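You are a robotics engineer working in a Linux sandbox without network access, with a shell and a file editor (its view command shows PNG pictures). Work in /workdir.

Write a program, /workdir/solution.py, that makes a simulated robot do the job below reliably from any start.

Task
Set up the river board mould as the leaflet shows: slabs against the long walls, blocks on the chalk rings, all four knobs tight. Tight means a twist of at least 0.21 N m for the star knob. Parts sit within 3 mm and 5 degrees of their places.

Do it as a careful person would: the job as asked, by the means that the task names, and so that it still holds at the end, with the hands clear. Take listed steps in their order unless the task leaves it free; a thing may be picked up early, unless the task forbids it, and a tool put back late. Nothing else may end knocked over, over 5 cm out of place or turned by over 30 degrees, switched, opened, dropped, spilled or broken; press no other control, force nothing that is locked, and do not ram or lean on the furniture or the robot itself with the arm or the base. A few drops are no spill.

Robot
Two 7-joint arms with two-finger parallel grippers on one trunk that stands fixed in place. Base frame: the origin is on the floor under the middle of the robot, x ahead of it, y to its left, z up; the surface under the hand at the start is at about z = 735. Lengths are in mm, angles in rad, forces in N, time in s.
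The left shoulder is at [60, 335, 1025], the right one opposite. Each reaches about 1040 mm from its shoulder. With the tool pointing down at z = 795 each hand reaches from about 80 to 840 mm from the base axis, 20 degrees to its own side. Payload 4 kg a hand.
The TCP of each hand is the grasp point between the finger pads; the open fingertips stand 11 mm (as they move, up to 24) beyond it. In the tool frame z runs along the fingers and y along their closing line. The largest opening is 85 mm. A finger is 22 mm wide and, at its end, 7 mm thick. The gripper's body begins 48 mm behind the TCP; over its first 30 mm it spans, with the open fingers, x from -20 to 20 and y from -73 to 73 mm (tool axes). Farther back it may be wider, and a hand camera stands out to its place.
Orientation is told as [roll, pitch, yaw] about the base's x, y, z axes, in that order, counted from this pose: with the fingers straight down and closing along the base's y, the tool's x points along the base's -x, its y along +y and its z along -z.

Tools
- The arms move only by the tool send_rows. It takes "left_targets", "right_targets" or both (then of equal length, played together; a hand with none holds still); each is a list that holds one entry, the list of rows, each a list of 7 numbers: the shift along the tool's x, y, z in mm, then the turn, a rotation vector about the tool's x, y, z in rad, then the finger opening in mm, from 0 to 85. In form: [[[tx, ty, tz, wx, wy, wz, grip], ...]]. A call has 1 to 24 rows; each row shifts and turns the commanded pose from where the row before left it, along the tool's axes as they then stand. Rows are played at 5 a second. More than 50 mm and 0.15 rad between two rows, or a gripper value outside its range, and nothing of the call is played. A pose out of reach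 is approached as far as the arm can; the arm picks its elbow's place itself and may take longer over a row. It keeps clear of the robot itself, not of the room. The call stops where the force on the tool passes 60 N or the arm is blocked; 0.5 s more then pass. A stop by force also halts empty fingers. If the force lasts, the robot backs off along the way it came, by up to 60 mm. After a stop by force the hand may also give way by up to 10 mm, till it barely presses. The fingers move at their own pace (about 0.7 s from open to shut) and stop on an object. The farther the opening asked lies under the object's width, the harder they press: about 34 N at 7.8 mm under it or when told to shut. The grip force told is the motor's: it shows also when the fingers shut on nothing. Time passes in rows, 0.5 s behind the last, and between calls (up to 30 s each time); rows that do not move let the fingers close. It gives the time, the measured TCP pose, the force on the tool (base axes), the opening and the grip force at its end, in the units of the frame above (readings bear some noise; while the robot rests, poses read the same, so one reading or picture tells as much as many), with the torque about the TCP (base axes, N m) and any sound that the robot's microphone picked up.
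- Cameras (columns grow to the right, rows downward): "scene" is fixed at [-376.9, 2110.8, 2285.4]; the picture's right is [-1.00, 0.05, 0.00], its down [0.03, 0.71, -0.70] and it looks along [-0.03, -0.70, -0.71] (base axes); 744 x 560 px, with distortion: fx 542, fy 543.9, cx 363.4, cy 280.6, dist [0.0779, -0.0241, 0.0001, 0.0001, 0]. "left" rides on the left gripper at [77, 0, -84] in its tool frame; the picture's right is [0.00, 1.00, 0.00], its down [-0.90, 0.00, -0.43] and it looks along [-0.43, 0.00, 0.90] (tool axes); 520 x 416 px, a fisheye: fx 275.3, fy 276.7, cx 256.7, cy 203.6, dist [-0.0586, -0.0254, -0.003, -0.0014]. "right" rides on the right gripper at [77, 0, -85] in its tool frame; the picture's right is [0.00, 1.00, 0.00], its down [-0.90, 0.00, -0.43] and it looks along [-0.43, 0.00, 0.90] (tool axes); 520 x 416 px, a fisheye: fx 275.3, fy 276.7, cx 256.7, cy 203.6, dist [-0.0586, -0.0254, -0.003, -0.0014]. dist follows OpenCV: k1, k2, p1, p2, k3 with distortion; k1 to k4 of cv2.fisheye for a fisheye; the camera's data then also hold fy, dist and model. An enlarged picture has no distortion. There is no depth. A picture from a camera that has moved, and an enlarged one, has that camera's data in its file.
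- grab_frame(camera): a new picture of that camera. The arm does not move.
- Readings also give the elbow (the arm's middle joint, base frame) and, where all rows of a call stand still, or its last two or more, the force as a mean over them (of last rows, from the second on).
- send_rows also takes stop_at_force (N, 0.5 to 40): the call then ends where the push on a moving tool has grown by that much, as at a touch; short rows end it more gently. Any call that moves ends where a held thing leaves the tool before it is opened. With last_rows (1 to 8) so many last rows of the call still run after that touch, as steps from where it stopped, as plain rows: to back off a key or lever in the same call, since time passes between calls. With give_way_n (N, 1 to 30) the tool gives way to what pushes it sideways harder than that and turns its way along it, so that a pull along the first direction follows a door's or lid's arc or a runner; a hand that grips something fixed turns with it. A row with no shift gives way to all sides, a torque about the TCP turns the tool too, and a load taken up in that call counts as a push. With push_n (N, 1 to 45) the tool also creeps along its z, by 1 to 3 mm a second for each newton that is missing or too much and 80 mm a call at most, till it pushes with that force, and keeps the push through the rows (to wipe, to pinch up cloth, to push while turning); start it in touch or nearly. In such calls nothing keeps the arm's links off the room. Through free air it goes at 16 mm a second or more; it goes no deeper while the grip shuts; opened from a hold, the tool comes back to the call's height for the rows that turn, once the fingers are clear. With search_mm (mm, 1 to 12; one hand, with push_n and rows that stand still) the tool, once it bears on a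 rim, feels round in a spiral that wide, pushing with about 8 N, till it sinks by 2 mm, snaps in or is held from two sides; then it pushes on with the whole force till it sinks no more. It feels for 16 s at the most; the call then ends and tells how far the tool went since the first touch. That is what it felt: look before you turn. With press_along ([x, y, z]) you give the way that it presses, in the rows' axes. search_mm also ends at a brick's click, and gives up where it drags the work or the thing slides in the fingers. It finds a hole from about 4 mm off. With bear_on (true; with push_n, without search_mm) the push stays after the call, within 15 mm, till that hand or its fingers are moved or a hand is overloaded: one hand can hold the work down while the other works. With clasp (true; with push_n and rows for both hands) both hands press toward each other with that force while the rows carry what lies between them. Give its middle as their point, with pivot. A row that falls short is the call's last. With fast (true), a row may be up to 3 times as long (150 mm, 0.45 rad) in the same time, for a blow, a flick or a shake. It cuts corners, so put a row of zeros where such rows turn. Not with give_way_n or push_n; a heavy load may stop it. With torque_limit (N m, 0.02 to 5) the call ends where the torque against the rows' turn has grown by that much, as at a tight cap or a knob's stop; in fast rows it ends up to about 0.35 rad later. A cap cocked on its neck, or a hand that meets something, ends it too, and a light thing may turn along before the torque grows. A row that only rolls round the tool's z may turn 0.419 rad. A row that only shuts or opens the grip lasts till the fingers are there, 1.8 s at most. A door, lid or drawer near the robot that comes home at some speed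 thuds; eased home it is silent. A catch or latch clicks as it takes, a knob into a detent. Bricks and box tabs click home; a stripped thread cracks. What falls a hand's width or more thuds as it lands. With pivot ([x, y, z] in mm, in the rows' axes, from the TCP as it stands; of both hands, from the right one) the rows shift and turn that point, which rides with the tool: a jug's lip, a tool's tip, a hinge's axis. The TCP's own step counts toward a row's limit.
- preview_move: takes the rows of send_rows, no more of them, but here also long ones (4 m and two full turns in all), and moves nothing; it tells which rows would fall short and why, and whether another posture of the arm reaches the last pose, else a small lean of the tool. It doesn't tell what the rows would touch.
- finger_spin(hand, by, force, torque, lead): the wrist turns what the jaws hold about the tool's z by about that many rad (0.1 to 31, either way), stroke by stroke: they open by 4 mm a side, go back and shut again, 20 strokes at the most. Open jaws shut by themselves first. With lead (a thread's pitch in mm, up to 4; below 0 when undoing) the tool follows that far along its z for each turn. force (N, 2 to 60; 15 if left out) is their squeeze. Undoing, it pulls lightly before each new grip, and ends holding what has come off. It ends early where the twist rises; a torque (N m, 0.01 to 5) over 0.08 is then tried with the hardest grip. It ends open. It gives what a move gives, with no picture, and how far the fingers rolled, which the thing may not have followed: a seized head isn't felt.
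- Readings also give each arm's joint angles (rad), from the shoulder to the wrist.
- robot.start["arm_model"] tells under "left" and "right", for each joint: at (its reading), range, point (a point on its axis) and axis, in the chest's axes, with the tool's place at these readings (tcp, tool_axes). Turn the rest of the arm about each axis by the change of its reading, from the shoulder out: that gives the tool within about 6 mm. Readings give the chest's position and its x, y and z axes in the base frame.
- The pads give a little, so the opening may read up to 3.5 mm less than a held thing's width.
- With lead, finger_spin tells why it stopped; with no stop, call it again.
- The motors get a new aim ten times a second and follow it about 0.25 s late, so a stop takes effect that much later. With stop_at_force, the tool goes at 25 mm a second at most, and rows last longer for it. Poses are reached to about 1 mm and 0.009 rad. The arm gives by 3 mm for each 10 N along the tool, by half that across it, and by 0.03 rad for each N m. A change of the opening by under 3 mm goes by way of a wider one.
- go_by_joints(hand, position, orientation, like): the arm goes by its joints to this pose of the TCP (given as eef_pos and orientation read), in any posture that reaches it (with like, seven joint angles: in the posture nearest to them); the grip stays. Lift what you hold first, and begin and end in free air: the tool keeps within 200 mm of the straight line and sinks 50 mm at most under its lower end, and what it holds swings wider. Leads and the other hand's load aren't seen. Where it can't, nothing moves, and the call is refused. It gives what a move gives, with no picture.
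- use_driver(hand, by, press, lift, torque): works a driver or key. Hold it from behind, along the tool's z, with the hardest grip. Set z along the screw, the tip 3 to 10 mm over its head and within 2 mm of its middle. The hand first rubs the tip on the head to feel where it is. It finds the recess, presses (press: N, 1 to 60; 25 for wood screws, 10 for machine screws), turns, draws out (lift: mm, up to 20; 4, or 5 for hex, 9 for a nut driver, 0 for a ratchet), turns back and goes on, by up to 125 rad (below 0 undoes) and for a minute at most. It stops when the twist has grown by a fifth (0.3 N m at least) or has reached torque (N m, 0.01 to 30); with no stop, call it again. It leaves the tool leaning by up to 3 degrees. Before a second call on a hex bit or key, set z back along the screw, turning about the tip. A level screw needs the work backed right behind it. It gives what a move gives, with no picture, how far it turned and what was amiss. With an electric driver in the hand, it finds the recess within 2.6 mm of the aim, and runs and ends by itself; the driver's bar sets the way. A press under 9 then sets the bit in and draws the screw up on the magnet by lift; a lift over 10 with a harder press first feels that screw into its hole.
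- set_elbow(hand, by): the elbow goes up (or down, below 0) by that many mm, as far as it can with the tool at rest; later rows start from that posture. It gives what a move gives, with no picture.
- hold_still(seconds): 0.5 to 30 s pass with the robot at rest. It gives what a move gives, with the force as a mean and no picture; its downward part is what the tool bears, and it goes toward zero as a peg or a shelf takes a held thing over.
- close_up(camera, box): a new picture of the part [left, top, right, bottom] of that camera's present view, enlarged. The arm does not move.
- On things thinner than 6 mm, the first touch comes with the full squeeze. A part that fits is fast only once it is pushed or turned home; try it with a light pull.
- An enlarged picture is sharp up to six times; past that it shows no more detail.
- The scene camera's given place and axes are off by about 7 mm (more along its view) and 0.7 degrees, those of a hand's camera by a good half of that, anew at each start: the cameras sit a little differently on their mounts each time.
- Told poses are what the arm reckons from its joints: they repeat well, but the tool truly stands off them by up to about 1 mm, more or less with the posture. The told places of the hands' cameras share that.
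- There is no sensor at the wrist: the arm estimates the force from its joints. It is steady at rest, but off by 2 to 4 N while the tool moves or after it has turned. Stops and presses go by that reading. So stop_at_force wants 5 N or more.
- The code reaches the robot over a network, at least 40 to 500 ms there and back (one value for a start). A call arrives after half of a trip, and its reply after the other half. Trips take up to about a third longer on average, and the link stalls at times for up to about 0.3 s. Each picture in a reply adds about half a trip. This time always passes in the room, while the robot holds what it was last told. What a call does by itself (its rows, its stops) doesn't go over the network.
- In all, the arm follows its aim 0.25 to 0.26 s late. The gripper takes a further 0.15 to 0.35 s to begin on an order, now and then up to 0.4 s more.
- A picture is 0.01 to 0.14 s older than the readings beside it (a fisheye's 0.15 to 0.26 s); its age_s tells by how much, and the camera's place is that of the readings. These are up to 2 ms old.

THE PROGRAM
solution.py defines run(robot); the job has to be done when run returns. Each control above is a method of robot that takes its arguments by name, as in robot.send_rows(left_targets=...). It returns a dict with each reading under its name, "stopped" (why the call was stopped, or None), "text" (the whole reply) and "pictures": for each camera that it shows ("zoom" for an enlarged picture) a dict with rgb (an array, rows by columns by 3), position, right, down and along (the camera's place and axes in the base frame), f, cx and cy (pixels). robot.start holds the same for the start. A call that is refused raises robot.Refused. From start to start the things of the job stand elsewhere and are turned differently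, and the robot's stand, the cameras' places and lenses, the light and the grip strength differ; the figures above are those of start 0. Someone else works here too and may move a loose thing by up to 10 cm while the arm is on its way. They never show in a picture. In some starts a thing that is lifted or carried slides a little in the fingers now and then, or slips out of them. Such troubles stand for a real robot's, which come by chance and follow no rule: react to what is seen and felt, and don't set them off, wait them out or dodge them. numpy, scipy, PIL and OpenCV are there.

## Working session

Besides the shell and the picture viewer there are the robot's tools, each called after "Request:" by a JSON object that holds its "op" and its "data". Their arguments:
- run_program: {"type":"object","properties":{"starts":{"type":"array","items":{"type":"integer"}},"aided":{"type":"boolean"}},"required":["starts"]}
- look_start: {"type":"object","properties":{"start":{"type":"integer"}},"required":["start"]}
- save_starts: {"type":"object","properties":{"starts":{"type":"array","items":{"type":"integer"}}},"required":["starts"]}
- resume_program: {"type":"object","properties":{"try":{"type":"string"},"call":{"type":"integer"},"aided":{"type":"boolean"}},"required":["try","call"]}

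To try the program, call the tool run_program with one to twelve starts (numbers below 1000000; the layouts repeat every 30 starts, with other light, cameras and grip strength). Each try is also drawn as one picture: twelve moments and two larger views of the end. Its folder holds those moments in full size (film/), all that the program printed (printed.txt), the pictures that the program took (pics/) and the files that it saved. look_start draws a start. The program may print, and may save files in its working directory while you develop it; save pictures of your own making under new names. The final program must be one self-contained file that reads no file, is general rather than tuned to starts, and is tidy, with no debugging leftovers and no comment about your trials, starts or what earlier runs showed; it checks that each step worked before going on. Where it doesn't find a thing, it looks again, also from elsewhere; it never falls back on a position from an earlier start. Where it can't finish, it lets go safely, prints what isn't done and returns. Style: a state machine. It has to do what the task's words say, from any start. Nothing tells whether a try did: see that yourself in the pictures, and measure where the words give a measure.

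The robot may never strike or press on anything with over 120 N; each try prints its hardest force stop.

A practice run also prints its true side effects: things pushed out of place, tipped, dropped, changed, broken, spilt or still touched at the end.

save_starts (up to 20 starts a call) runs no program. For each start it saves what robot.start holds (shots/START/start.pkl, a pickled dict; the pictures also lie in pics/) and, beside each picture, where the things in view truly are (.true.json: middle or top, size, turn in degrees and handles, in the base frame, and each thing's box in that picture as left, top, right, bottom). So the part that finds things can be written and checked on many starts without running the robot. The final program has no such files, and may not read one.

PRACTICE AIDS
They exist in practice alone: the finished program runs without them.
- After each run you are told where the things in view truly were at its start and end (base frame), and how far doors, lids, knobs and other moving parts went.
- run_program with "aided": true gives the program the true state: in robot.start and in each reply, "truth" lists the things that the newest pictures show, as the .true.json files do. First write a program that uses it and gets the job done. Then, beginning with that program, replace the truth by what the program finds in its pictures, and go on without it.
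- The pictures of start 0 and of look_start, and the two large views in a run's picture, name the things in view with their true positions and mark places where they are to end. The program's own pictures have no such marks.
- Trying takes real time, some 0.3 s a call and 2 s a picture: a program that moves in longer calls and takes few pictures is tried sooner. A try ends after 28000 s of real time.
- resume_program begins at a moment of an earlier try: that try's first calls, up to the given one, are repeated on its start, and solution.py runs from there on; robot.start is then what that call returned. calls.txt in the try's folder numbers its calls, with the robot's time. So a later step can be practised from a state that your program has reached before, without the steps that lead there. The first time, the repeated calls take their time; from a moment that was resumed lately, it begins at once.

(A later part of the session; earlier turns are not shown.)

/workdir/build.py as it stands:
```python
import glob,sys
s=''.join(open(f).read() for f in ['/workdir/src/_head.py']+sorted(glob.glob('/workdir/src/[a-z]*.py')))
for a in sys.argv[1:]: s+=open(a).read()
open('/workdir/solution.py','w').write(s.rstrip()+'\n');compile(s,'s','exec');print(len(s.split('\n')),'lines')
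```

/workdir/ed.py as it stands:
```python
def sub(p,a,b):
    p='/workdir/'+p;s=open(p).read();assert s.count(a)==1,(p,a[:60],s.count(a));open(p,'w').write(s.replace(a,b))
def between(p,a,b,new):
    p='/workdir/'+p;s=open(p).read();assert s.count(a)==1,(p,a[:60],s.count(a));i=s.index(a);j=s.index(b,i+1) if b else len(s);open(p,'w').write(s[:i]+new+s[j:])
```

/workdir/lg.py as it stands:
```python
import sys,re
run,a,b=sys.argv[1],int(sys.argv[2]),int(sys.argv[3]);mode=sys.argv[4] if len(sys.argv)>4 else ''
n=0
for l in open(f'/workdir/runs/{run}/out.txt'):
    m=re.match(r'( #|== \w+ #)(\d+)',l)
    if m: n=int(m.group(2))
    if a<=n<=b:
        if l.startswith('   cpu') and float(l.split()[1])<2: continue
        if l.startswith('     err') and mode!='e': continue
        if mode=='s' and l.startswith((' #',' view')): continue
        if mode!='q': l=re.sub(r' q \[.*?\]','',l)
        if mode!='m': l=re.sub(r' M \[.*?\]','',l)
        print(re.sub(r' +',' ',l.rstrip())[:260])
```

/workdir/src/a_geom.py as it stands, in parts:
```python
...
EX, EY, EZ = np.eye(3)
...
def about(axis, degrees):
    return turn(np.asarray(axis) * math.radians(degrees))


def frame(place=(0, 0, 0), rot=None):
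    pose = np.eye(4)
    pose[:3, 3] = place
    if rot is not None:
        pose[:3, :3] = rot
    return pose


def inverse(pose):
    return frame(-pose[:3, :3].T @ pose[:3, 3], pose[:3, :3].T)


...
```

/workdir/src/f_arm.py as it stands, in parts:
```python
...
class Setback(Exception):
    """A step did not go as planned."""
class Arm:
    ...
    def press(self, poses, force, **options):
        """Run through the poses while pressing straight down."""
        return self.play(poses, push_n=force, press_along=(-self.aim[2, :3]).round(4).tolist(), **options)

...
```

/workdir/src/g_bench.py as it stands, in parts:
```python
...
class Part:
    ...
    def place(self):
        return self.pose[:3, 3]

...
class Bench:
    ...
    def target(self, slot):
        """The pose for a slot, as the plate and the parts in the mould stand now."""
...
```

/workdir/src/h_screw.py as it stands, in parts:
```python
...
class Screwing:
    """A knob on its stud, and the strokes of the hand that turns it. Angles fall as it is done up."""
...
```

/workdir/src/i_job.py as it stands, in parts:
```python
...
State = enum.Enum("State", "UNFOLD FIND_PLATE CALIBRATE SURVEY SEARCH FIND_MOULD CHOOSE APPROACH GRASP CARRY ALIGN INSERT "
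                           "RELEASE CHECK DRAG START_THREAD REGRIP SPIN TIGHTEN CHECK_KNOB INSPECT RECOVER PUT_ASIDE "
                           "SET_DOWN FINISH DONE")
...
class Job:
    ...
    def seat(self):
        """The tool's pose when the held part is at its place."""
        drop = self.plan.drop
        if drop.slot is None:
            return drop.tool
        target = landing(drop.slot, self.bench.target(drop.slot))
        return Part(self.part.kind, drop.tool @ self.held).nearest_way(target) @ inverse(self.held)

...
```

```bash
cd /workdir && cat > e1.py <<'E'
from ed import *
between('src/i_job.py','''        if (arm.tool @ self.held)[2, 3] - self.bench.target(slot)''','''        return State.SPIN

    def regrip''','''        seat, sweep = self.bench.target(slot), min(180, strokes.high - strokes.low)
        if (arm.tool @ self.held)[2, 3] - seat[2, 3] > slot.entry - 1.5:
            arm.press([arm.aim] * 2, 6, search_mm=3)
        axis = frame(((arm.tool @ self.held)[:3, 3] + seat[:3, 3]) / 2)
        arm.press([axis @ frame(rot=about(EZ, -angle)) @ inverse(axis) @ arm.aim
                   for angle in np.linspace(0, sweep, math.ceil(sweep / 8.3) + 1)[1:]], 5)
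        knob.pose = arm.tool @ self.held
        if knob.place[2] - seat[2, 3] > 8.5:
            raise Setback("the knob's thread did not take")
        knob.slot, self.held = slot, None
        knob.screwing = Screwing(arm, strokes, knob, seat)
''')
E
python e1.py && sed -n '/def start_thread/,/State.SPIN/p' src/i_job.py && python build.py trace.py
```

```text
    def start_thread(self):
        """Press the knob on its stud and turn it until the thread takes it down."""
        arm, knob, slot, strokes = self.arm, self.part, self.plan.drop.slot, self.plan.drop.strokes
        seat, sweep = self.bench.target(slot), min(180, strokes.high - strokes.low)
        if (arm.tool @ self.held)[2, 3] - seat[2, 3] > slot.entry - 1.5:
            arm.press([arm.aim] * 2, 6, search_mm=3)
        axis = frame(((arm.tool @ self.held)[:3, 3] + seat[:3, 3]) / 2)
        arm.press([axis @ frame(rot=about(EZ, -angle)) @ inverse(axis) @ arm.aim
                   for angle in np.linspace(0, sweep, math.ceil(sweep / 8.3) + 1)[1:]], 5)
        knob.pose = arm.tool @ self.held
        if knob.place[2] - seat[2, 3] > 8.5:
            raise Setback("the knob's thread did not take")
        knob.slot, self.held = slot, None
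        knob.screwing = Screwing(arm, strokes, knob, seat)
        return State.SPIN
2131 lines
```

Request:
{"op": "run_program", "data": {"starts": [132,133,134,135,136,137,138,139,140,141,142,143]}}

```text
start 132: the program ran to its end; ended at 1411 s after 658 calls; force stops 0; side effects: none; picture: runs/024_start132/film.png
truly, at the start (base frame, mm): long mould wall middle [540.0, 275.0, 773.0], turned -180.0 degrees; short mould wall middle [439.0, 373.0, 773.0], turned 0.0 degrees; live-edge walnut slab middle [560.0, -132.0, 764.0], turned 0.0 degrees; clamp bar middle [560.0, 425.0, 758.0], turned 0.0 degrees; long mould wall middle [540.0, 325.0, 773.0], turned -180.0 degrees; short mould wall middle [601.0, 373.0, 773.0], turned 0.0 degrees; live-edge walnut slab middle [660.0, -235.0, 764.0], turned -3.0 degrees; clamp bar middle [491.0, -352.0, 751.0], turned -102.0 degrees; hold-down block middle [450.0, 200.0, 762.0], turned -90.0 degrees; hold-down block middle [450.0, 142.0, 762.0], turned -90.0 degrees; hold-down block middle [450.0, 84.0, 762.0], turned -90.0 degrees; hold-down block middle [436.0, -28.0, 762.0], turned 125.0 degrees; round spirit level middle [374.0, -67.0, 760.0], turned -40.0 degrees; star knob middle [407.0, 221.0, 763.0], turned -95.0 degrees; star knob middle [372.0, 128.0, 763.0], turned -114.0 degrees; star knob middle [402.0, 69.0, 763.0], turned -140.0 degrees
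truly, at the end (base frame, mm): long mould wall middle [647.0, 96.0, 789.0], turned 89.0 degrees; short mould wall middle [577.0, -12.0, 789.0], turned -1.0 degrees; live-edge walnut slab middle [614.0, 95.0, 780.0], turned 89.0 degrees; clamp bar middle [580.0, 151.0, 814.0], turned -1.0 degrees; long mould wall middle [510.0, 97.0, 789.0], turned -91.0 degrees; short mould wall middle [581.0, 204.0, 789.0], turned -1.0 degrees; live-edge walnut slab middle [542.0, 95.0, 780.0], turned -91.0 degrees; clamp bar middle [578.0, 40.0, 814.0], turned 179.0 degrees; hold-down block middle [622.0, 151.0, 800.0], turned -44.0 degrees; hold-down block middle [539.0, 151.0, 800.0], turned -92.0 degrees; hold-down block middle [536.0, 41.0, 800.0], turned -92.0 degrees; hold-down block middle [620.0, 40.0, 800.0], turned 123.0 degrees; round spirit level middle [576.0, -57.0, 772.0], turned 155.0 degrees; star knob middle [510.0, 42.0, 829.0], turned -116.0 degrees; star knob middle [511.0, 152.0, 829.0], turned -45.0 degrees; star knob middle [646.0, 40.0, 829.0], turned -111.0 degrees
1403 The mould is set up.
real 1841 cpu 101 calls 658 pics 159

start 133: the program ran to its end; ended at 449 s after 167 calls; force stops 0; side effects: none; picture: runs/024_start133/film.png
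truly, at the start (base frame, mm): long mould wall middle [490.0, 225.0, 773.0], turned -180.0 degrees; short mould wall middle [389.0, 323.0, 773.0], turned 0.0 degrees; live-edge walnut slab middle [510.0, -182.0, 764.0], turned 0.0 degrees; clamp bar middle [420.0, 440.0, 751.0], turned -138.0 degrees; long mould wall middle [490.0, 275.0, 773.0], turned -180.0 degrees; short mould wall middle [551.0, 323.0, 773.0], turned 0.0 degrees; live-edge walnut slab middle [510.0, -262.0, 764.0], turned 0.0 degrees; clamp bar middle [510.0, -331.0, 758.0], turned 0.0 degrees; hold-down block middle [400.0, 150.0, 762.0], turned -90.0 degrees; hold-down block middle [391.0, 86.0, 762.0], turned 9.0 degrees; hold-down block middle [400.0, 34.0, 762.0], turned -90.0 degrees; hold-down block middle [396.0, -93.0, 762.0], turned 41.0 degrees; round spirit level middle [293.0, 36.0, 751.0], turned 18.0 degrees; star knob middle [317.0, 190.0, 763.0], turned -7.0 degrees; star knob middle [345.0, 120.0, 763.0], turned -172.0 degrees; star knob middle [356.0, 4.0, 763.0], turned -172.0 degrees
truly, at the end (base frame, mm): long mould wall middle [599.0, 46.0, 789.0], turned 90.0 degrees; short mould wall middle [531.0, -64.0, 789.0], turned 1.0 degrees; live-edge walnut slab middle [549.0, 45.0, 780.0], turned 90.0 degrees; clamp bar middle [420.0, 441.0, 751.0], turned -138.0 degrees; long mould wall middle [462.0, 44.0, 789.0], turned -90.0 degrees; short mould wall middle [531.0, 153.0, 789.0], turned 0.0 degrees; live-edge walnut slab middle [510.0, -262.0, 764.0], turned 0.0 degrees; clamp bar middle [510.0, -331.0, 758.0], turned 0.0 degrees; hold-down block middle [400.0, 150.0, 762.0], turned -90.0 degrees; hold-down block middle [391.0, 86.0, 762.0], turned 9.0 degrees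; hold-down block middle [400.0, 34.0, 762.0], turned -90.0 degrees; hold-down block middle [396.0, -93.0, 762.0], turned 41.0 degrees; round spirit level middle [292.0, 36.0, 751.0], turned 16.0 degrees; star knob middle [317.0, 190.0, 763.0], turned -7.0 degrees; star knob middle [345.0, 120.0, 763.0], turned -172.0 degrees; star knob middle [356.0, 4.0, 763.0], turned -172.0 degrees
442 Not done: near slab, far slab, near right block, near left block, far right block, far left block, right clamp
real 618 cpu 74 calls 167 pics 61

start 134: the program ran to its end; ended at 1350 s after 690 calls; force stops 0; side effects: none; picture: runs/024_start134/film.png
truly, at the start (base frame, mm): long mould wall middle [540.0, 175.0, 773.0], turned -180.0 degrees; short mould wall middle [439.0, 273.0, 773.0], turned 0.0 degrees; live-edge walnut slab middle [560.0, -232.0, 764.0], turned 0.0 degrees; clamp bar middle [515.0, 381.0, 753.0], turned 88.0 degrees; long mould wall middle [540.0, 225.0, 773.0], turned -180.0 degrees; short mould wall middle [620.0, 333.0, 773.0], turned -13.0 degrees; live-edge walnut slab middle [560.0, -312.0, 764.0], turned 0.0 degrees; clamp bar middle [515.0, -455.0, 751.0], turned 90.0 degrees; hold-down block middle [450.0, 100.0, 762.0], turned -90.0 degrees; hold-down block middle [450.0, 42.0, 762.0], turned -90.0 degrees; hold-down block middle [457.0, -26.0, 762.0], turned -38.0 degrees; hold-down block middle [460.0, -89.0, 762.0], turned 145.0 degrees; round spirit level middle [393.0, -198.0, 760.0], turned 72.0 degrees; star knob middle [378.0, 122.0, 763.0], turned -73.0 degrees; star knob middle [388.0, 29.0, 763.0], turned -90.0 degrees; star knob middle [402.0, -31.0, 763.0], turned -133.0 degrees
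truly, at the end (base frame, mm): long mould wall middle [650.0, -6.0, 789.0], turned 90.0 degrees; short mould wall middle [581.0, 101.0, 789.0], turned 0.0 degrees; live-edge walnut slab middle [545.0, -6.0, 780.0], turned -90.0 degrees; clamp bar middle [582.0, 49.0, 814.0], turned 180.0 degrees; long mould wall middle [512.0, -7.0, 789.0], turned -90.0 degrees; short mould wall middle [582.0, -115.0, 789.0], turned 0.0 degrees; live-edge walnut slab middle [618.0, -6.0, 780.0], turned 90.0 degrees; clamp bar middle [582.0, -61.0, 814.0], turned 180.0 degrees; hold-down block middle [624.0, 49.0, 800.0], turned -91.0 degrees; hold-down block middle [624.0, -61.0, 800.0], turned -92.0 degrees; hold-down block middle [539.0, 49.0, 800.0], turned 145.0 degrees; round spirit level middle [581.0, -158.0, 772.0], turned -117.0 degrees; star knob middle [513.0, 49.0, 829.0], turned 2.0 degrees; star knob middle [513.0, -61.0, 829.0], turned -65.0 degrees; star knob middle [649.0, -61.0, 829.0], turned -129.0 degrees; star knob middle [649.0, 49.0, 829.0], turned -49.0 degrees
1342 The mould is set up.
real 1768 cpu 95 calls 690 pics 164

start 135: the program ran to its end; ended at 1495 s after 741 calls; force stops 0; side effects: none; picture: runs/024_start135/film.png
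truly, at the start (base frame, mm): long mould wall middle [540.0, 275.0, 773.0], turned 180.0 degrees; short mould wall middle [439.0, 373.0, 773.0], turned 0.0 degrees; live-edge walnut slab middle [560.0, -132.0, 764.0], turned 0.0 degrees; clamp bar middle [560.0, 425.0, 758.0], turned 0.0 degrees; long mould wall middle [540.0, 325.0, 773.0], turned 180.0 degrees; short mould wall middle [601.0, 373.0, 773.0], turned 0.0 degrees; live-edge walnut slab middle [560.0, -212.0, 764.0], turned 0.0 degrees; clamp bar middle [537.0, -281.0, 758.0], turned 179.0 degrees; hold-down block middle [452.0, 235.0, 762.0], turned 162.0 degrees; hold-down block middle [450.0, 142.0, 762.0], turned -90.0 degrees; hold-down block middle [450.0, 84.0, 762.0], turned -90.0 degrees; hold-down block middle [450.0, 26.0, 762.0], turned -90.0 degrees; round spirit level middle [419.0, -79.0, 760.0], turned -54.0 degrees; star knob middle [388.0, 195.0, 763.0], turned -90.0 degrees; star knob middle [388.0, 129.0, 763.0], turned -90.0 degrees; star knob middle [397.0, 77.0, 763.0], turned -2.0 degrees
truly, at the end (base frame, mm): long mould wall middle [651.0, 93.0, 789.0], turned 90.0 degrees; short mould wall middle [583.0, -15.0, 789.0], turned 0.0 degrees; live-edge walnut slab middle [545.0, 93.0, 780.0], turned -90.0 degrees; clamp bar middle [583.0, 148.0, 814.0], turned 0.0 degrees; long mould wall middle [513.0, 94.0, 789.0], turned -90.0 degrees; short mould wall middle [583.0, 201.0, 789.0], turned 0.0 degrees; live-edge walnut slab middle [616.0, 93.0, 780.0], turned 90.0 degrees; clamp bar middle [582.0, 37.0, 814.0], turned 180.0 degrees; hold-down block middle [540.0, 38.0, 800.0], turned -88.0 degrees; hold-down block middle [623.0, 38.0, 800.0], turned -94.0 degrees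; round spirit level middle [581.0, -60.0, 772.0], turned 142.0 degrees; star knob middle [650.0, 38.0, 829.0], turned -116.0 degrees; star knob middle [650.0, 148.0, 829.0], turned -45.0 degrees; star knob middle [514.0, 38.0, 829.0], turned 4.0 degrees; star knob middle [514.0, 148.0, 829.0], turned 75.0 degrees; blue work t-shirt middle [729.0, 601.0, 785.0], its own corners (two of the hem, then the upper outer ends) [[686.0, 503.0, 741.0], [705.0, 535.0, 740.0], [769.0, 505.0, 769.0], [754.0, 505.0, 743.0]], the middle of its top edge [751.0, 660.0, 818.0], 12% lying open
334 ALIGN: the slab cannot be put down as it is held
408 GRASP: the fingers did not close on a block
1487 The mould is set up.
real 1925 cpu 103 calls 741 pics 191

start 136: the program ran to its end; ended at 1453 s after 709 calls; force stops 0; side effects: none; picture: runs/024_start136/film.png
truly, at the start (base frame, mm): long mould wall middle [540.0, 125.0, 773.0], turned -180.0 degrees; short mould wall middle [439.0, 223.0, 773.0], turned 0.0 degrees; live-edge walnut slab middle [560.0, -282.0, 764.0], turned 0.0 degrees; clamp bar middle [560.0, 275.0, 758.0], turned 0.0 degrees; long mould wall middle [540.0, 175.0, 773.0], turned -180.0 degrees; short mould wall middle [601.0, 223.0, 773.0], turned 0.0 degrees; live-edge walnut slab middle [560.0, -362.0, 764.0], turned 0.0 degrees; clamp bar middle [560.0, -431.0, 758.0], turned 0.0 degrees; hold-down block middle [450.0, 50.0, 762.0], turned -90.0 degrees; hold-down block middle [461.0, -20.0, 762.0], turned 99.0 degrees; hold-down block middle [447.0, -121.0, 762.0], turned 167.0 degrees; hold-down block middle [425.0, -239.0, 762.0], turned 50.0 degrees; round spirit level middle [421.0, -190.0, 760.0], turned -94.0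 degrees; star knob middle [398.0, 30.0, 763.0], turned 113.0 degrees; star knob middle [388.0, -21.0, 763.0], turned -90.0 degrees; star knob middle [369.0, -153.0, 763.0], turned 168.0 degrees
truly, at the end (base frame, mm): long mould wall middle [648.0, -53.0, 789.0], turned 89.0 degrees; short mould wall middle [579.0, -161.0, 789.0], turned 180.0 degrees; live-edge walnut slab middle [543.0, -52.0, 780.0], turned -91.0 degrees; clamp bar middle [581.0, 2.0, 814.0], turned -1.0 degrees; long mould wall middle [511.0, -52.0, 789.0], turned -91.0 degrees; short mould wall middle [582.0, 56.0, 789.0], turned 0.0 degrees; live-edge walnut slab middle [616.0, -52.0, 780.0], turned 89.0 degrees; clamp bar middle [579.0, -107.0, 814.0], turned -1.0 degrees; hold-down block middle [537.0, -107.0, 800.0], turned 100.0 degrees; hold-down block middle [539.0, 4.0, 800.0], turned 169.0 degrees; hold-down block middle [623.0, 3.0, 800.0], turned 77.0 degrees; round spirit level middle [577.0, -205.0, 772.0], turned 70.0 degrees; star knob middle [511.0, -106.0, 829.0], turned 101.0 degrees; star knob middle [512.0, 4.0, 829.0], turned -63.0 degrees; star knob middle [648.0, 2.0, 829.0], turned 178.0 degrees; star knob middle [647.0, -108.0, 829.0], turned 108.0 degrees
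1445 The mould is set up.
real 1904 cpu 96 calls 709 pics 175

start 137: the program ran to its end; ended at 1518 s after 728 calls; force stops 0; side effects: none; picture: runs/024_start137/film.png
truly, at the start (base frame, mm): long mould wall middle [640.0, 125.0, 773.0], turned -180.0 degrees; short mould wall middle [539.0, 223.0, 773.0], turned 0.0 degrees; live-edge walnut slab middle [660.0, -282.0, 764.0], turned 0.0 degrees; clamp bar middle [538.0, 317.0, 754.0], turned 142.0 degrees; long mould wall middle [640.0, 175.0, 773.0], turned -180.0 degrees; short mould wall middle [701.0, 223.0, 773.0], turned 0.0 degrees; live-edge walnut slab middle [660.0, -362.0, 764.0], turned 0.0 degrees; clamp bar middle [660.0, -431.0, 758.0], turned 0.0 degrees; hold-down block middle [524.0, 57.0, 762.0], turned -69.0 degrees; hold-down block middle [550.0, -8.0, 762.0], turned -90.0 degrees; hold-down block middle [523.0, -80.0, 762.0], turned 65.0 degrees; hold-down block middle [550.0, -124.0, 762.0], turned -90.0 degrees; round spirit level middle [499.0, -302.0, 760.0], turned -113.0 degrees; star knob middle [457.0, 51.0, 763.0], turned -100.0 degrees; star knob middle [488.0, -21.0, 763.0], turned -90.0 degrees; star knob middle [433.0, -129.0, 749.0], turned -103.0 degrees
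truly, at the end (base frame, mm): long mould wall middle [611.0, -56.0, 789.0], turned -90.0 degrees; short mould wall middle [680.0, 52.0, 789.0], turned 0.0 degrees; live-edge walnut slab middle [643.0, -55.0, 780.0], turned -90.0 degrees; clamp bar middle [679.0, 0.0, 814.0], turned -180.0 degrees; long mould wall middle [749.0, -55.0, 789.0], turned 90.0 degrees; short mould wall middle [679.0, -164.0, 789.0], turned -180.0 degrees; live-edge walnut slab middle [716.0, -55.0, 780.0], turned 90.0 degrees; clamp bar middle [680.0, -111.0, 814.0], turned 0.0 degrees; hold-down block middle [722.0, 0.0, 800.0], turned 67.0 degrees; hold-down block middle [637.0, 0.0, 800.0], turned -89.0 degrees; round spirit level middle [499.0, -302.0, 760.0], turned -113.0 degrees; star knob middle [748.0, -111.0, 829.0], turned -135.0 degrees; star knob middle [612.0, -1.0, 829.0], turned 7.0 degrees; star knob middle [434.0, -128.0, 749.0], turned -103.0 degrees; star knob middle [612.0, -111.0, 829.0], turned 118.0 degrees; blue work t-shirt middle [829.0, 452.0, 785.0], its own corners (two of the hem, then the upper outer ends) [[786.0, 353.0, 741.0], [804.0, 385.0, 740.0], [869.0, 355.0, 769.0], [854.0, 355.0, 743.0]], the middle of its top edge [850.0, 510.0, 818.0], 12% lying open
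127 CARRY: the arm was stopped on its way
325 INSERT: the short wall did not go down
343 INSERT: the short wall did not go down
1289 GRASP: the fingers did not close on a knob
1380 APPROACH: a pose was out of reach
1386 APPROACH: a pose was out of reach
1392 APPROACH: a pose was out of reach
1398 APPROACH: a pose was out of reach
1404 APPROACH: a pose was out of reach
1502 Not done: far left knob, spirit level
real 1849 cpu 178 calls 728 pics 164

start 138: the program ran to its end; ended at 1539 s after 742 calls; force stops 0; side effects: none; picture: runs/024_start138/film.png
truly, at the start (base frame, mm): long mould wall middle [583.0, 192.0, 773.0], turned 178.0 degrees; short mould wall middle [489.0, 273.0, 773.0], turned 0.0 degrees; live-edge walnut slab middle [610.0, -232.0, 764.0], turned 0.0 degrees; clamp bar middle [495.0, 358.0, 756.0], turned -144.0 degrees; long mould wall middle [590.0, 225.0, 773.0], turned -180.0 degrees; short mould wall middle [651.0, 273.0, 773.0], turned 0.0 degrees; live-edge walnut slab middle [610.0, -312.0, 764.0], turned 0.0 degrees; clamp bar middle [584.0, -445.0, 752.0], turned -93.0 degrees; hold-down block middle [469.0, 148.0, 762.0], turned 148.0 degrees; hold-down block middle [500.0, 42.0, 762.0], turned -90.0 degrees; hold-down block middle [500.0, -16.0, 762.0], turned -90.0 degrees; hold-down block middle [500.0, -74.0, 762.0], turned -90.0 degrees; round spirit level middle [460.0, -282.0, 760.0], turned -62.0 degrees; star knob middle [407.0, 88.0, 763.0], turned 145.0 degrees; star knob middle [441.0, 3.0, 763.0], turned 64.0 degrees; star knob middle [406.0, -51.0, 763.0], turned -149.0 degrees
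truly, at the end (base frame, mm): long mould wall middle [698.0, -5.0, 789.0], turned 91.0 degrees; short mould wall middle [630.0, -114.0, 789.0], turned 0.0 degrees; live-edge walnut slab middle [593.0, -6.0, 780.0], turned -90.0 degrees; clamp bar middle [629.0, 50.0, 814.0], turned -180.0 degrees; long mould wall middle [560.0, -6.0, 789.0], turned -90.0 degrees; short mould wall middle [630.0, 103.0, 789.0], turned 0.0 degrees; live-edge walnut slab middle [666.0, -5.0, 780.0], turned 91.0 degrees; clamp bar middle [630.0, -61.0, 814.0], turned -180.0 degrees; hold-down block middle [672.0, 50.0, 800.0], turned -121.0 degrees; hold-down block middle [673.0, -60.0, 800.0], turned -91.0 degrees; hold-down block middle [588.0, -61.0, 800.0], turned -89.0 degrees; hold-down block middle [588.0, 50.0, 800.0], turned -84.0 degrees; round spirit level middle [630.0, -158.0, 772.0], turned 103.0 degrees; star knob middle [562.0, -60.0, 829.0], turned 114.0 degrees; star knob middle [561.0, 50.0, 829.0], turned 127.0 degrees; star knob middle [698.0, -60.0, 829.0], turned -124.0 degrees
1205 INSERT: the knob did not meet its stud
1216 INSERT: the knob did not meet its stud
1531 The mould is set up.
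real 1940 cpu 99 calls 742 pics 185

start 139: the program ran to its end; ended at 1482 s after 803 calls; force stops 0; side effects: none; picture: runs/024_start139/film.png
truly, at the start (base frame, mm): long mould wall middle [490.0, 175.0, 773.0], turned -180.0 degrees; short mould wall middle [443.0, 315.0, 773.0], turned -107.0 degrees; live-edge walnut slab middle [510.0, -232.0, 764.0], turned 0.0 degrees; clamp bar middle [625.0, 330.0, 758.0], turned -165.0 degrees; long mould wall middle [490.0, 225.0, 773.0], turned -180.0 degrees; short mould wall middle [551.0, 273.0, 773.0], turned 0.0 degrees; live-edge walnut slab middle [562.0, -326.0, 764.0], turned 179.0 degrees; clamp bar middle [412.0, -388.0, 758.0], turned 173.0 degrees; hold-down block middle [395.0, 86.0, 762.0], turned 34.0 degrees; hold-down block middle [400.0, 42.0, 762.0], turned -90.0 degrees; hold-down block middle [398.0, 4.0, 762.0], turned 80.0 degrees; hold-down block middle [400.0, -74.0, 762.0], turned -90.0 degrees; round spirit level middle [287.0, -228.0, 751.0], turned 86.0 degrees; star knob middle [334.0, 146.0, 763.0], turned -175.0 degrees; star knob middle [323.0, 45.0, 763.0], turned 66.0 degrees; star knob middle [338.0, -37.0, 763.0], turned -90.0 degrees
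truly, at the end (base frame, mm): long mould wall middle [598.0, -5.0, 789.0], turned 90.0 degrees; short mould wall middle [531.0, 102.0, 789.0], turned 1.0 degrees; live-edge walnut slab middle [493.0, -4.0, 780.0], turned -90.0 degrees; clamp bar middle [530.0, 49.0, 814.0], turned -180.0 degrees; long mould wall middle [461.0, -6.0, 789.0], turned -90.0 degrees; short mould wall middle [530.0, -114.0, 789.0], turned 0.0 degrees; live-edge walnut slab middle [566.0, -5.0, 780.0], turned 90.0 degrees; clamp bar middle [530.0, -60.0, 814.0], turned 180.0 degrees; hold-down block middle [488.0, 51.0, 800.0], turned 68.0 degrees; hold-down block middle [572.0, 51.0, 800.0], turned -92.0 degrees; hold-down block middle [572.0, -59.0, 800.0], turned 19.0 degrees; hold-down block middle [488.0, -60.0, 800.0], turned -93.0 degrees; round spirit level middle [287.0, -228.0, 751.0], turned 86.0 degrees; star knob middle [461.0, -60.0, 829.0], turned 178.0 degrees; star knob middle [462.0, 50.0, 829.0], turned 129.0 degrees; star knob middle [598.0, 50.0, 829.0], turned -43.0 degrees
1426 APPROACH: a pose was out of reach
1428 RECOVER: a pose was out of reach
1429 RECOVER: a pose was out of reach
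1431 RECOVER: a pose was out of reach
1432 RECOVER: a pose was out of reach
1434 RECOVER: a pose was out of reach
1436 RECOVER: a pose was out of reach
1437 RECOVER: a pose was out of reach
1438 RECOVER: a pose was out of reach
1440 RECOVER: a pose was out of reach
1442 RECOVER: a pose was out of reach
1443 RECOVER: a pose was out of reach
1445 RECOVER: a pose was out of reach
1446 RECOVER: a pose was out of reach
1448 RECOVER: a pose was out of reach
1449 RECOVER: a pose was out of reach
1451 RECOVER: a pose was out of reach
1452 RECOVER: a pose was out of reach
1454 RECOVER: a pose was out of reach
1455 RECOVER: a pose was out of reach
1457 RECOVER: a pose was out of reach
1458 RECOVER: a pose was out of reach
1460 RECOVER: a pose was out of reach
1462 RECOVER: a pose was out of reach
1463 RECOVER: a pose was out of reach
1464 RECOVER: a pose was out of reach
1466 RECOVER: a pose was out of reach
1468 RECOVER: a pose was out of reach
1469 RECOVER: a pose was out of reach
1471 RECOVER: a pose was out of reach
1472 RECOVER: a pose was out of reach
1474 RECOVER: a pose was out of reach
1475 RECOVER: a pose was out of reach
1477 RECOVER: a pose was out of reach
1477 Not done: spirit level
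real 1889 cpu 101 calls 803 pics 178

start 140: the program ran to its end; ended at 1107 s after 535 calls; force stops 0; side effects: none; picture: runs/024_start140/film.png
truly, at the start (base frame, mm): long mould wall middle [540.0, 175.0, 773.0], turned -180.0 degrees; short mould wall middle [467.0, 311.0, 773.0], turned -4.0 degrees; live-edge walnut slab middle [560.0, -232.0, 764.0], turned 0.0 degrees; clamp bar middle [475.0, 387.0, 740.0], turned 8.0 degrees; long mould wall middle [540.0, 225.0, 773.0], turned -180.0 degrees; short mould wall middle [601.0, 273.0, 773.0], turned 0.0 degrees; live-edge walnut slab middle [560.0, -312.0, 764.0], turned 0.0 degrees; clamp bar middle [560.0, -381.0, 758.0], turned 0.0 degrees; hold-down block middle [464.0, 123.0, 762.0], turned 112.0 degrees; hold-down block middle [450.0, 42.0, 762.0], turned -90.0 degrees; hold-down block middle [450.0, -16.0, 762.0], turned -90.0 degrees; hold-down block middle [434.0, -64.0, 762.0], turned -72.0 degrees; round spirit level middle [401.0, -159.0, 760.0], turned -46.0 degrees; star knob middle [391.0, 110.0, 763.0], turned 126.0 degrees; star knob middle [329.0, 33.0, 749.0], turned -78.0 degrees; star knob middle [373.0, -106.0, 763.0], turned 96.0 degrees
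truly, at the end (base frame, mm): long mould wall middle [648.0, -5.0, 789.0], turned 90.0 degrees; short mould wall middle [579.0, -114.0, 789.0], turned 0.0 degrees; live-edge walnut slab middle [616.0, -5.0, 780.0], turned 90.0 degrees; clamp bar middle [580.0, 49.0, 814.0], turned 0.0 degrees; long mould wall middle [510.0, -5.0, 789.0], turned -90.0 degrees; short mould wall middle [580.0, 103.0, 789.0], turned 0.0 degrees; live-edge walnut slab middle [542.0, -6.0, 780.0], turned -90.0 degrees; clamp bar middle [579.0, -60.0, 814.0], turned 0.0 degrees; hold-down block middle [622.0, -60.0, 800.0], turned 110.0 degrees; hold-down block middle [537.0, -60.0, 800.0], turned -93.0 degrees; hold-down block middle [538.0, 50.0, 800.0], turned -101.0 degrees; round spirit level middle [401.0, -159.0, 760.0], turned -46.0 degrees; star knob middle [511.0, 50.0, 829.0], turned 137.0 degrees; star knob middle [329.0, 33.0, 749.0], turned -78.0 degrees; star knob middle [511.0, -60.0, 829.0], turned -100.0 degrees; star knob middle [338.0, -208.0, 749.0], turned -76.0 degrees
942 APPROACH: a pose was out of reach
952 APPROACH: a pose was out of reach
963 APPROACH: a pose was out of reach
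974 APPROACH: a pose was out of reach
985 APPROACH: a pose was out of reach
995 APPROACH: a pose was out of reach
1006 APPROACH: a pose was out of reach
1015 APPROACH: a pose was out of reach
1027 APPROACH: a pose was out of reach
1038 APPROACH: a pose was out of reach
1049 APPROACH: a pose was out of reach
1058 APPROACH: a pose was out of reach
1069 APPROACH: a pose was out of reach
1079 APPROACH: a pose was out of reach
1089 APPROACH: a pose was out of reach
1099 APPROACH: a pose was out of reach
1102 Not done: far right knob, far left knob, spirit level
real 1416 cpu 168 calls 535 pics 136

start 141: the program ran to its end; ended at 1429 s after 720 calls; force stops 0; side effects: none; picture: runs/024_start141/film.png
truly, at the start (base frame, mm): long mould wall middle [510.0, 233.0, 773.0], turned -2.0 degrees; short mould wall middle [439.0, 323.0, 773.0], turned 0.0 degrees; live-edge walnut slab middle [560.0, -182.0, 764.0], turned 0.0 degrees; clamp bar middle [471.0, 424.0, 740.0], turned -173.0 degrees; long mould wall middle [540.0, 275.0, 773.0], turned -180.0 degrees; short mould wall middle [653.0, 344.0, 773.0], turned 37.0 degrees; live-edge walnut slab middle [560.0, -262.0, 764.0], turned 0.0 degrees; clamp bar middle [560.0, -331.0, 758.0], turned 0.0 degrees; hold-down block middle [450.0, 150.0, 762.0], turned -90.0 degrees; hold-down block middle [450.0, 92.0, 762.0], turned -90.0 degrees; hold-down block middle [428.0, 20.0, 762.0], turned 31.0 degrees; hold-down block middle [450.0, -24.0, 762.0], turned -90.0 degrees; round spirit level middle [362.0, -154.0, 760.0], turned -19.0 degrees; star knob middle [402.0, 152.0, 763.0], turned 132.0 degrees; star knob middle [404.0, 95.0, 763.0], turned -74.0 degrees; star knob middle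 [393.0, -41.0, 763.0], turned 175.0 degrees
truly, at the end (base frame, mm): long mould wall middle [646.0, 47.0, 789.0], turned 89.0 degrees; short mould wall middle [577.0, -62.0, 789.0], turned 0.0 degrees; live-edge walnut slab middle [541.0, 47.0, 780.0], turned -90.0 degrees; clamp bar middle [579.0, 102.0, 814.0], turned 180.0 degrees; long mould wall middle [509.0, 47.0, 789.0], turned -90.0 degrees; short mould wall middle [579.0, 154.0, 789.0], turned 0.0 degrees; live-edge walnut slab middle [614.0, 47.0, 780.0], turned 89.0 degrees; clamp bar middle [577.0, -8.0, 814.0], turned -1.0 degrees; hold-down block middle [536.0, 102.0, 800.0], turned -91.0 degrees; hold-down block middle [620.0, -9.0, 800.0], turned 40.0 degrees; hold-down block middle [621.0, 101.0, 800.0], turned -79.0 degrees; round spirit level middle [577.0, -106.0, 772.0], turned 158.0 degrees; star knob middle [509.0, -8.0, 829.0], turned 121.0 degrees; star knob middle [510.0, 102.0, 829.0], turned -50.0 degrees; star knob middle [645.0, -9.0, 829.0], turned -172.0 degrees; star knob middle [646.0, 101.0, 829.0], turned 132.0 degrees
1421 The mould is set up.
real 1848 cpu 97 calls 720 pics 178

start 142: the program ran to its end; ended at 1413 s after 645 calls; force stops 0; side effects: none; picture: runs/024_start142/film.png
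truly, at the start (base frame, mm): long mould wall middle [490.0, 175.0, 773.0], turned -180.0 degrees; short mould wall middle [389.0, 273.0, 773.0], turned 0.0 degrees; live-edge walnut slab middle [510.0, -232.0, 764.0], turned 0.0 degrees; clamp bar middle [510.0, 325.0, 758.0], turned 0.0 degrees; long mould wall middle [490.0, 225.0, 773.0], turned -180.0 degrees; short mould wall middle [551.0, 273.0, 773.0], turned 0.0 degrees; live-edge walnut slab middle [510.0, -312.0, 764.0], turned 0.0 degrees; clamp bar middle [510.0, -381.0, 758.0], turned 0.0 degrees; hold-down block middle [400.0, 100.0, 762.0], turned -90.0 degrees; hold-down block middle [400.0, 42.0, 762.0], turned -90.0 degrees; hold-down block middle [396.0, -83.0, 762.0], turned 69.0 degrees; hold-down block middle [383.0, -189.0, 762.0], turned -104.0 degrees; round spirit level middle [360.0, -284.0, 760.0], turned 85.0 degrees; star knob middle [338.0, 95.0, 763.0], turned -90.0 degrees; star knob middle [290.0, -36.0, 749.0], turned 136.0 degrees; star knob middle [310.0, -87.0, 763.0], turned -34.0 degrees
truly, at the end (base frame, mm): long mould wall middle [598.0, -3.0, 789.0], turned 90.0 degrees; short mould wall middle [530.0, -112.0, 789.0], turned 1.0 degrees; live-edge walnut slab middle [493.0, -4.0, 780.0], turned -90.0 degrees; clamp bar middle [530.0, 50.0, 814.0], turned 0.0 degrees; long mould wall middle [461.0, -5.0, 789.0], turned -90.0 degrees; short mould wall middle [531.0, 103.0, 789.0], turned 1.0 degrees; live-edge walnut slab middle [566.0, -4.0, 780.0], turned 90.0 degrees; clamp bar middle [530.0, -58.0, 814.0], turned 0.0 degrees; hold-down block middle [572.0, -59.0, 800.0], turned -88.0 degrees; hold-down block middle [488.0, -59.0, 800.0], turned -82.0 degrees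; hold-down block middle [572.0, 50.0, 800.0], turned -108.0 degrees; round spirit level middle [360.0, -284.0, 760.0], turned 85.0 degrees; star knob middle [461.0, 51.0, 829.0], turned 82.0 degrees; star knob middle [290.0, -36.0, 749.0], turned 136.0 degrees; star knob middle [461.0, -59.0, 829.0], turned 73.0 degrees; star knob middle [597.0, 51.0, 829.0], turned -116.0 degrees
1344 APPROACH: a pose was out of reach
1350 APPROACH: a pose was out of reach
1357 APPROACH: a pose was out of reach
1363 APPROACH: a pose was out of reach
1370 APPROACH: a pose was out of reach
1376 APPROACH: a pose was out of reach
1383 APPROACH: a pose was out of reach
1390 APPROACH: a pose was out of reach
1396 APPROACH: a pose was out of reach
1402 APPROACH: a pose was out of reach
1404 Not done: far right knob, spirit level
real 1731 cpu 164 calls 645 pics 164

start 143: the program ran to its end; ended at 1110 s after 411 calls; force stops 0; side effects: none; picture: runs/024_start143/film.png
truly, at the start (base frame, mm): long mould wall middle [540.0, 125.0, 773.0], turned -180.0 degrees; short mould wall middle [439.0, 223.0, 773.0], turned 0.0 degrees; live-edge walnut slab middle [560.0, -282.0, 764.0], turned 0.0 degrees; clamp bar middle [456.0, 330.0, 753.0], turned -46.0 degrees; long mould wall middle [540.0, 175.0, 773.0], turned -180.0 degrees; short mould wall middle [700.0, 224.0, 770.0], turned -175.0 degrees; live-edge walnut slab middle [560.0, -362.0, 764.0], turned 0.0 degrees; clamp bar middle [659.0, -431.0, 758.0], turned -176.0 degrees; hold-down block middle [450.0, 50.0, 762.0], turned -90.0 degrees; hold-down block middle [450.0, -8.0, 762.0], turned -90.0 degrees; hold-down block middle [450.0, -66.0, 762.0], turned -90.0 degrees; hold-down block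 middle [459.0, -139.0, 762.0], turned 130.0 degrees; round spirit level middle [396.0, -258.0, 760.0], turned 23.0 degrees; star knob middle [366.0, 36.0, 763.0], turned 124.0 degrees; star knob middle [383.0, -36.0, 763.0], turned -100.0 degrees; star knob middle [383.0, -99.0, 763.0], turned -171.0 degrees
truly, at the end (base frame, mm): long mould wall middle [649.0, -54.0, 789.0], turned 90.0 degrees; short mould wall middle [581.0, -162.0, 789.0], turned 179.0 degrees; live-edge walnut slab middle [617.0, -54.0, 780.0], turned 90.0 degrees; clamp bar middle [456.0, 331.0, 753.0], turned -46.0 degrees; long mould wall middle [512.0, -54.0, 789.0], turned -89.0 degrees; short mould wall middle [582.0, 54.0, 789.0], turned 180.0 degrees; live-edge walnut slab middle [457.0, -160.0, 801.0], turned 1.0 degrees; clamp bar middle [659.0, -431.0, 758.0], turned -176.0 degrees; hold-down block middle [450.0, 50.0, 762.0], turned -90.0 degrees; hold-down block middle [450.0, -8.0, 762.0], turned -90.0 degrees; hold-down block middle [450.0, -66.0, 762.0], turned -90.0 degrees; hold-down block middle [459.0, -139.0, 762.0], turned 130.0 degrees; round spirit level middle [396.0, -258.0, 760.0], turned 23.0 degrees; star knob middle [366.0, 36.0, 763.0], turned 124.0 degrees; star knob middle [383.0, -36.0, 763.0], turned -100.0 degrees; star knob middle [383.0, -99.0, 763.0], turned -171.0 degrees
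315 INSERT: the short wall did not go down
516 CARRY: the arm was stopped on its way
1077 Not done: near slab, near right block, near left block, far right block, far left block, right clamp bar, left
real 1235 cpu 202 calls 411 pics 142
```

```bash
cd /workdir; python lg.py 024_start133 120 170 s | cut -c1-200 | head -50
```

```text
== CHOOSE #120 t 321
 plan slab [ 511.26 -182.96 763.99] yaw -0.5 up [ 0. 0. 100.] r0.70 left cost 1.4 hold [ 0. 1.15 18.62] lean 0 open 48/60/52 far slab
== APPROACH #120 t 321
 plan slab [ 510.3 -183.83 763.99] yaw 0.1 up [ -0. -0. 100.] r0.85 left cost 1.3 hold [ 0. 1.15 18.62] lean 0 open 48/60/52 far slab
== GRASP #122 t 326
 slab [ -21.03 -228.48 -4.96] yaw -0.5 up [ -0.15 0.63 100. ] r0.85 None | plate [529.85 44.18 769. ] yaw 0.3 up [ -0
== CARRY #127 t 336
 slab [ -21.03 -228.48 -4.96] yaw -0.5 up [ -0.15 0.63 100. ] r0.85 None | plate [529.85 44.18 769. ] yaw 0.3 up [ -0
== ALIGN #128 t 342
 held shift [-0.81 -1.24 0.12] turn [-0.04 -0.1 0.1 ] r0.96
 held shift [ 0.14 -0.36 -0.17] turn [-0.08 0.01 -0.05] r0.98
 slab [18.95 0.05 57.77] yaw 90.1 up [ -0.25 0.2 100. ] r0.98 None | plate [529.66 44.06 769. ] yaw 0.4 up [ -0
== INSERT #132 t 349
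 slab [19.34 -0.46 11.28] yaw 90.2 up [ -0.75 0.2 100. ] r0.98 None | plate [529.66 44.06 769. ] yaw 0.4 up [ -0
== RELEASE #135 t 359
 slab [19.34 -0.46 11.28] yaw 90.2 up [ -0.75 0.2 100. ] r0.98 None | plate [529.66 44.06 769. ] yaw 0.4 up [ -0
== CHECK #137 t 364
 slab [19.3 -0.52 11. ] yaw 90.1 up [ 0. 0.01 100. ] r0.83 None | plate [529.91 44.26 769. ] yaw 0.4 up [ -0
== CHOOSE #138 t 364
 plan slab [549.21 43.87 780. ] yaw 90.4 up [ -0. 0. 100.] r0.83 left cost 1.3 hold [ 0. 1.15 18.62] lean 0 open 48/60/52 far slab
== DRAG #138 t 364
 slab [37. 0. 11.] yaw 90.0 up [ -0. -0. 100.] r0.86 None | plate [529.91 44.26 769. ] yaw 0.4 up [ -0
== CHECK #144 t 383
 slab [31.6 -0.1 11. ] yaw -91.9 up [ 0. 0. 100.] r0.51 None | plate [530.67 43.96 769. ] yaw 0.5 up [ -0
== CHOOSE #145 t 383
 plan slab [ 510.69 -261.7 763.99] yaw -0.2 up [ -0. -0. 100.] r0.67 right cost 1.1 hold [ 0. 1.15 18.62] lean 0 open 48/64/54 far slab
== APPROACH #145 t 383
 slab [ -22.53 -305.13 -5. ] yaw -1.0 up [ 0. 0. 100.] r0.87 None | plate [530.67 43.96 769. ] yaw 0.5 up [ -0
== CHOOSE #148 t 395
 plan slab [ 510.84 -261.36 763.99] yaw -0.5 up [ -0. -0. 100.] r0.87 right cost 0.7 hold [ 0. 1.15 18.62] lean 0 open 48/64/54 far slab
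== APPROACH #148 t 395
 slab [ -22.38 -305.06 -5. ] yaw -1.1 up [ 0. 0. 100.] r0.87 None | plate [530.67 43.96 769. ] yaw 0.5 up [ -0
== CHOOSE #150 t 400
 plan slab [ 510.99 -261.29 763.99] yaw -0.6 up [ -0. -0. 100.] r0.87 right cost 0.7 hold [ 0. 1.15 18.62] lean 0 open 48/64/54 far slab
== APPROACH #150 t 400
 slab [ -22.47 -305.04 -5. ] yaw -1.1 up [ 0. 0. 100.] r0.87 None | plate [530.67 43.96 769. ] yaw 0.5 up [ -0
== CHOOSE #152 t 406
 plan slab [ 510.9 -261.27 763.99] yaw -0.6 up [ -0. 0. 100.] r0.87 right cost 0.7 hold [ 0. 1.15 18.62] lean 0 open 48/64/54 far slab
== APPROACH #152 t 406
 slab [ -22.35 -305.07 -5. ] yaw -1.1 up [ 0. 0. 100.] r0.87 None | plate [530.67 43.96 769. ] yaw 0.5 up [ -0
== CHOOSE #154 t 411
 plan slab [ 511.02 -261.29 763.99] yaw -0.6 up [ -0. -0. 100.] r0.87 right cost 0.7 hold [ 0. 1.15 18.62] lean 0 open 48/64/54 far slab
== APPROACH #154 t 411
 slab [ -22.3 -305.17 -5. ] yaw -1.1 up [ 0. 0. 100.] r0.87 None | plate [530.67 43.96 769. ] yaw 0.5 up [ -0
== CHOOSE #156 t 416
 plan slab [ 511.07 -261.39 763.99] yaw -0.6 up [ -0. -0. 100.] r0.87 right cost 0.7 hold [ 0. 1.15 18.62] lean 0 open 48/64/54 far slab
== APPROACH #156 t 416
 slab [ -22.31 -305.09 -5. ] yaw -1.1 up [ 0. 0. 100.] r0.87 None | plate [530.67 43.96 769. ] yaw 0.5 up [ -0
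== CHOOSE #158 t 421
 plan slab [ 511.06 -261.31 763.99] yaw -0.6 up [ -0. 0. 100.] r0.87 right cost 0.7 hold [ 0. 1.15 18.62] lean 0 open 48/64/54 far slab
```

```bash
cd /workdir && for r in 137 139 140 142; do echo "=== $r"; n=$(grep -n -m1 'out of reach' runs/024_start$r/out.txt | cut -d: -f1); sed -n "$((n-9)),$((n+6))p" runs/024_start$r/out.txt | grep -v 'cpu\|view' | sed -E 's/ M \[[^]]*\]//; s/ F \[[^]]*\]//; s/  */ /g' | cut -c1-400; done
```

```text
=== 137
 plate [680.61 -55.24 769.01] yaw -0.2 up [ 0.01 0.02 100. ]
 part spirit level [ 499.33 -302.09 760.25] yaw 1.7 up [ -0. 0. 100.] 0.68
 part knob [ 431.13 -129.17 747.35] yaw 172.0 up [-98.47 -15.8 7.29] 0.54
== CHOOSE #686 t 1360
 plan knob [ 431.13 -129.17 747.35] yaw 172.0 up [-98.47 -15.8 7.29] r0.54 left cost 12.3 hold [12.56 0. 16.58] lean 45 open 32/48/44 None
== APPROACH #686 t 1360
 #687 1379.9 go<travel l [425.3, -148.7, 910.6] [0.012, -0.369, 2.424] gap 48.4 0.0 q [ 0.87 1.26 -0.1 0.18 0.01 2.07 -0.2 ] left hand out of reach, approached as far as the arm can: row 24 (row 24: joint 6 at its end (1 is at the shoulder); short by 1.0 mm and 0.07 rad)
!! APPROACH: a pose was out of reach
 plan knob [ 431.13 -129.17 747.35] yaw 172.0 up [-98.47 -15.8 7.29] r0.54 left cost 12.3 hold [12.56 0. 16.58] lean 45 open 32/48/44 None
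== RECOVER #687 t 1380
 #688 1380.7 grip<recover l [425.2, -148.7, 910.8] [0.012, -0.369, 2.424] gap 48.4 0.1 q [ 0.87 1.26 -0.09 0.18 0.01 2.07 -0.2 ] 
 err [-0.1 0. 0.2] [0. 0. 0.] 1
=== 139
== CHECK #63 t 155
 long wall [-82.03 218.21 4. ] yaw -0.2 up [ 0. -0. 100.] r0.92 None | plate [529.95 -5.2 769. ] yaw -0.3 up [ - 
== CHOOSE #64 t 155
 plan long wall [449.23 213.5 772.99] yaw -0.5 up [ -0. 0. 100.] r0.92 left cost 1.4 hold [-15. 0. 17.3] lean 0 open 16/24/28 near long wall
== APPROACH #64 t 155
 #65 157.3 raise_elbow<travel l [449.7, 213.8, 870.4] [0.0, 0.0, -0.005] gap 28.5 0.1 q [-0.05 0.51 -0.48 1.89 0.31 0.81 2.56] left hand out of reach, approached as far as the arm can: row 1
 #66 162.7 go<travel l [435.0, 213.2, 874.6] [-0.002, 0.0, 2.918] gap 24.0 0.1 q [ 0.53 0.43 0.31 1.95 -0.18 0.79 0.1 ] 
 #67 164.7 go<travel l [433.7, 213.7, 836.5] [0.0, 0.002, 3.135] gap 24.0 0.1 q [ 0.54 0.5 0.33 2. -0.25 0.67 -0.04] 
 err [-0.53 0.06 0.2 ] [-0. -0.11 0.16] 31
 plan long wall [448.97 213.68 772.99] yaw -0.5 up [ -0. -0. 100.] r0.90 left cost 0.9 hold [ 0. 0. 17.3] lean 0 open 16/24/28 near long wall
=== 140
 #31 55.3 go<travel r [561.0, -24.8, 914.5] [0.002, 0.0, 1.573] gap 85.2 0.1 q [ 0.61 0.76 0.14 1.15 -0.11 1.24 -2.04] 
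 err [ 0.36 -0. -0.5 ] [-0. 0.11 0.13] 17
 #34 61.2 go<travel r [419.4, -80.7, 950.6] [0.005, -0.002, -1.297] gap 85.2 0.0 q [ 0.09 0.51 -0.77 1.67 0.39 1.12 0.87] 
 #35 63.6 go<travel r [380.6, -95.7, 959.7] [0.002, -0.002, -0.354] gap 85.2 0.0 q [-0.1 0.52 -1.08 1.77 0.5 1.16 1.66] 
 err [ 0.43 0.66 -0.3 ] [ 0.07 -0.15 -0.28] 33
 #37 65.3 raise_elbow<travel r [380.0, -96.1, 959.3] [0.0, 0.0, -0.354] gap 85.2 0.0 q [ 0.13 0.38 -0.67 1.78 0.27 1.07 1.89] right hand out of reach, approached as far as the arm can: row 1
 #38 70.7 go<travel r [403.9, -197.6, 969.9] [-0.002, 0.002, 2.515] gap 85.2 0.0 q [ 0.38 0.23 0.02 1.86 -0. 1.05 -0.99] 
 #39 73.1 go<travel r [410.3, -226.3, 972.1] [-0.003, 0.0, 1.576] gap 85.2 0.1 q [ 0.44 0.21 0.19 1.87 -0.04 1.06 -1.8 ] 
 err [0.13 0.06 2.1 ] [ 0. -0.17 0.3 ] 33
 #41 75.4 go<travel r [610.3, -327.0, 969.4] [-0.002, 0.0, 1.569] gap 85.2 0.1 q [ 0.13 0.63 0.24 1.23 -0.15 1.3 -1.47] 
 err [ 0.13 -0.64 -0.6 ] [-0. -0.11 -0.1 ] 8
=== 142
 #0 0.0 __init__<__init__ l [518.3, 164.8, 999.1] [-0.003, 0.0, 0.002] gap 85.2 0.1 q [-0.08 0.56 -0.71 1.39 0.36 1.32 2.49] 
 #0 0.0 __init__<__init__ r [479.2, -256.2, 1024.0] [0.005, 0.002, 0.0] gap 85.2 0.2 q [-0.57 0.58 -1.23 1.54 0.55 1.41 2.45] 
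== UNFOLD #0 t 0
== FIND_PLATE #0 t 0
== CALIBRATE #0 t 0
 #1 3.2 raise_elbow<travel r [479.4, -256.0, 1023.8] [0.003, 0.0, 0.0] gap 85.2 0.0 q [ 0.03 0.31 -0.19 1.56 0.06 1.27 2.91] right hand out of reach, approached as far as the arm can: row 1
 #2 6.2 go<travel r [479.2, -470.4, 999.6] [-0.005, 0.0, -1.571] gap 85.2 0.1 q [-0.17 0.36 0.22 1.57 -0.08 1.22 1.97] 
 err [-0.8 -0.4 -0.4] [ 0. 0.29 -0.01] 12
 #3 8.6 go<travel l [510.3, -25.2, 914.8] [0.0, 0.002, 0.7] gap 85.2 0.1 q [ 0.46 0.77 -0.41 1.2 0.3 1.23 1.57] 
 err [ 0.3 -0.2 -0.2] [-0.07 0.09 0.11] 8
```

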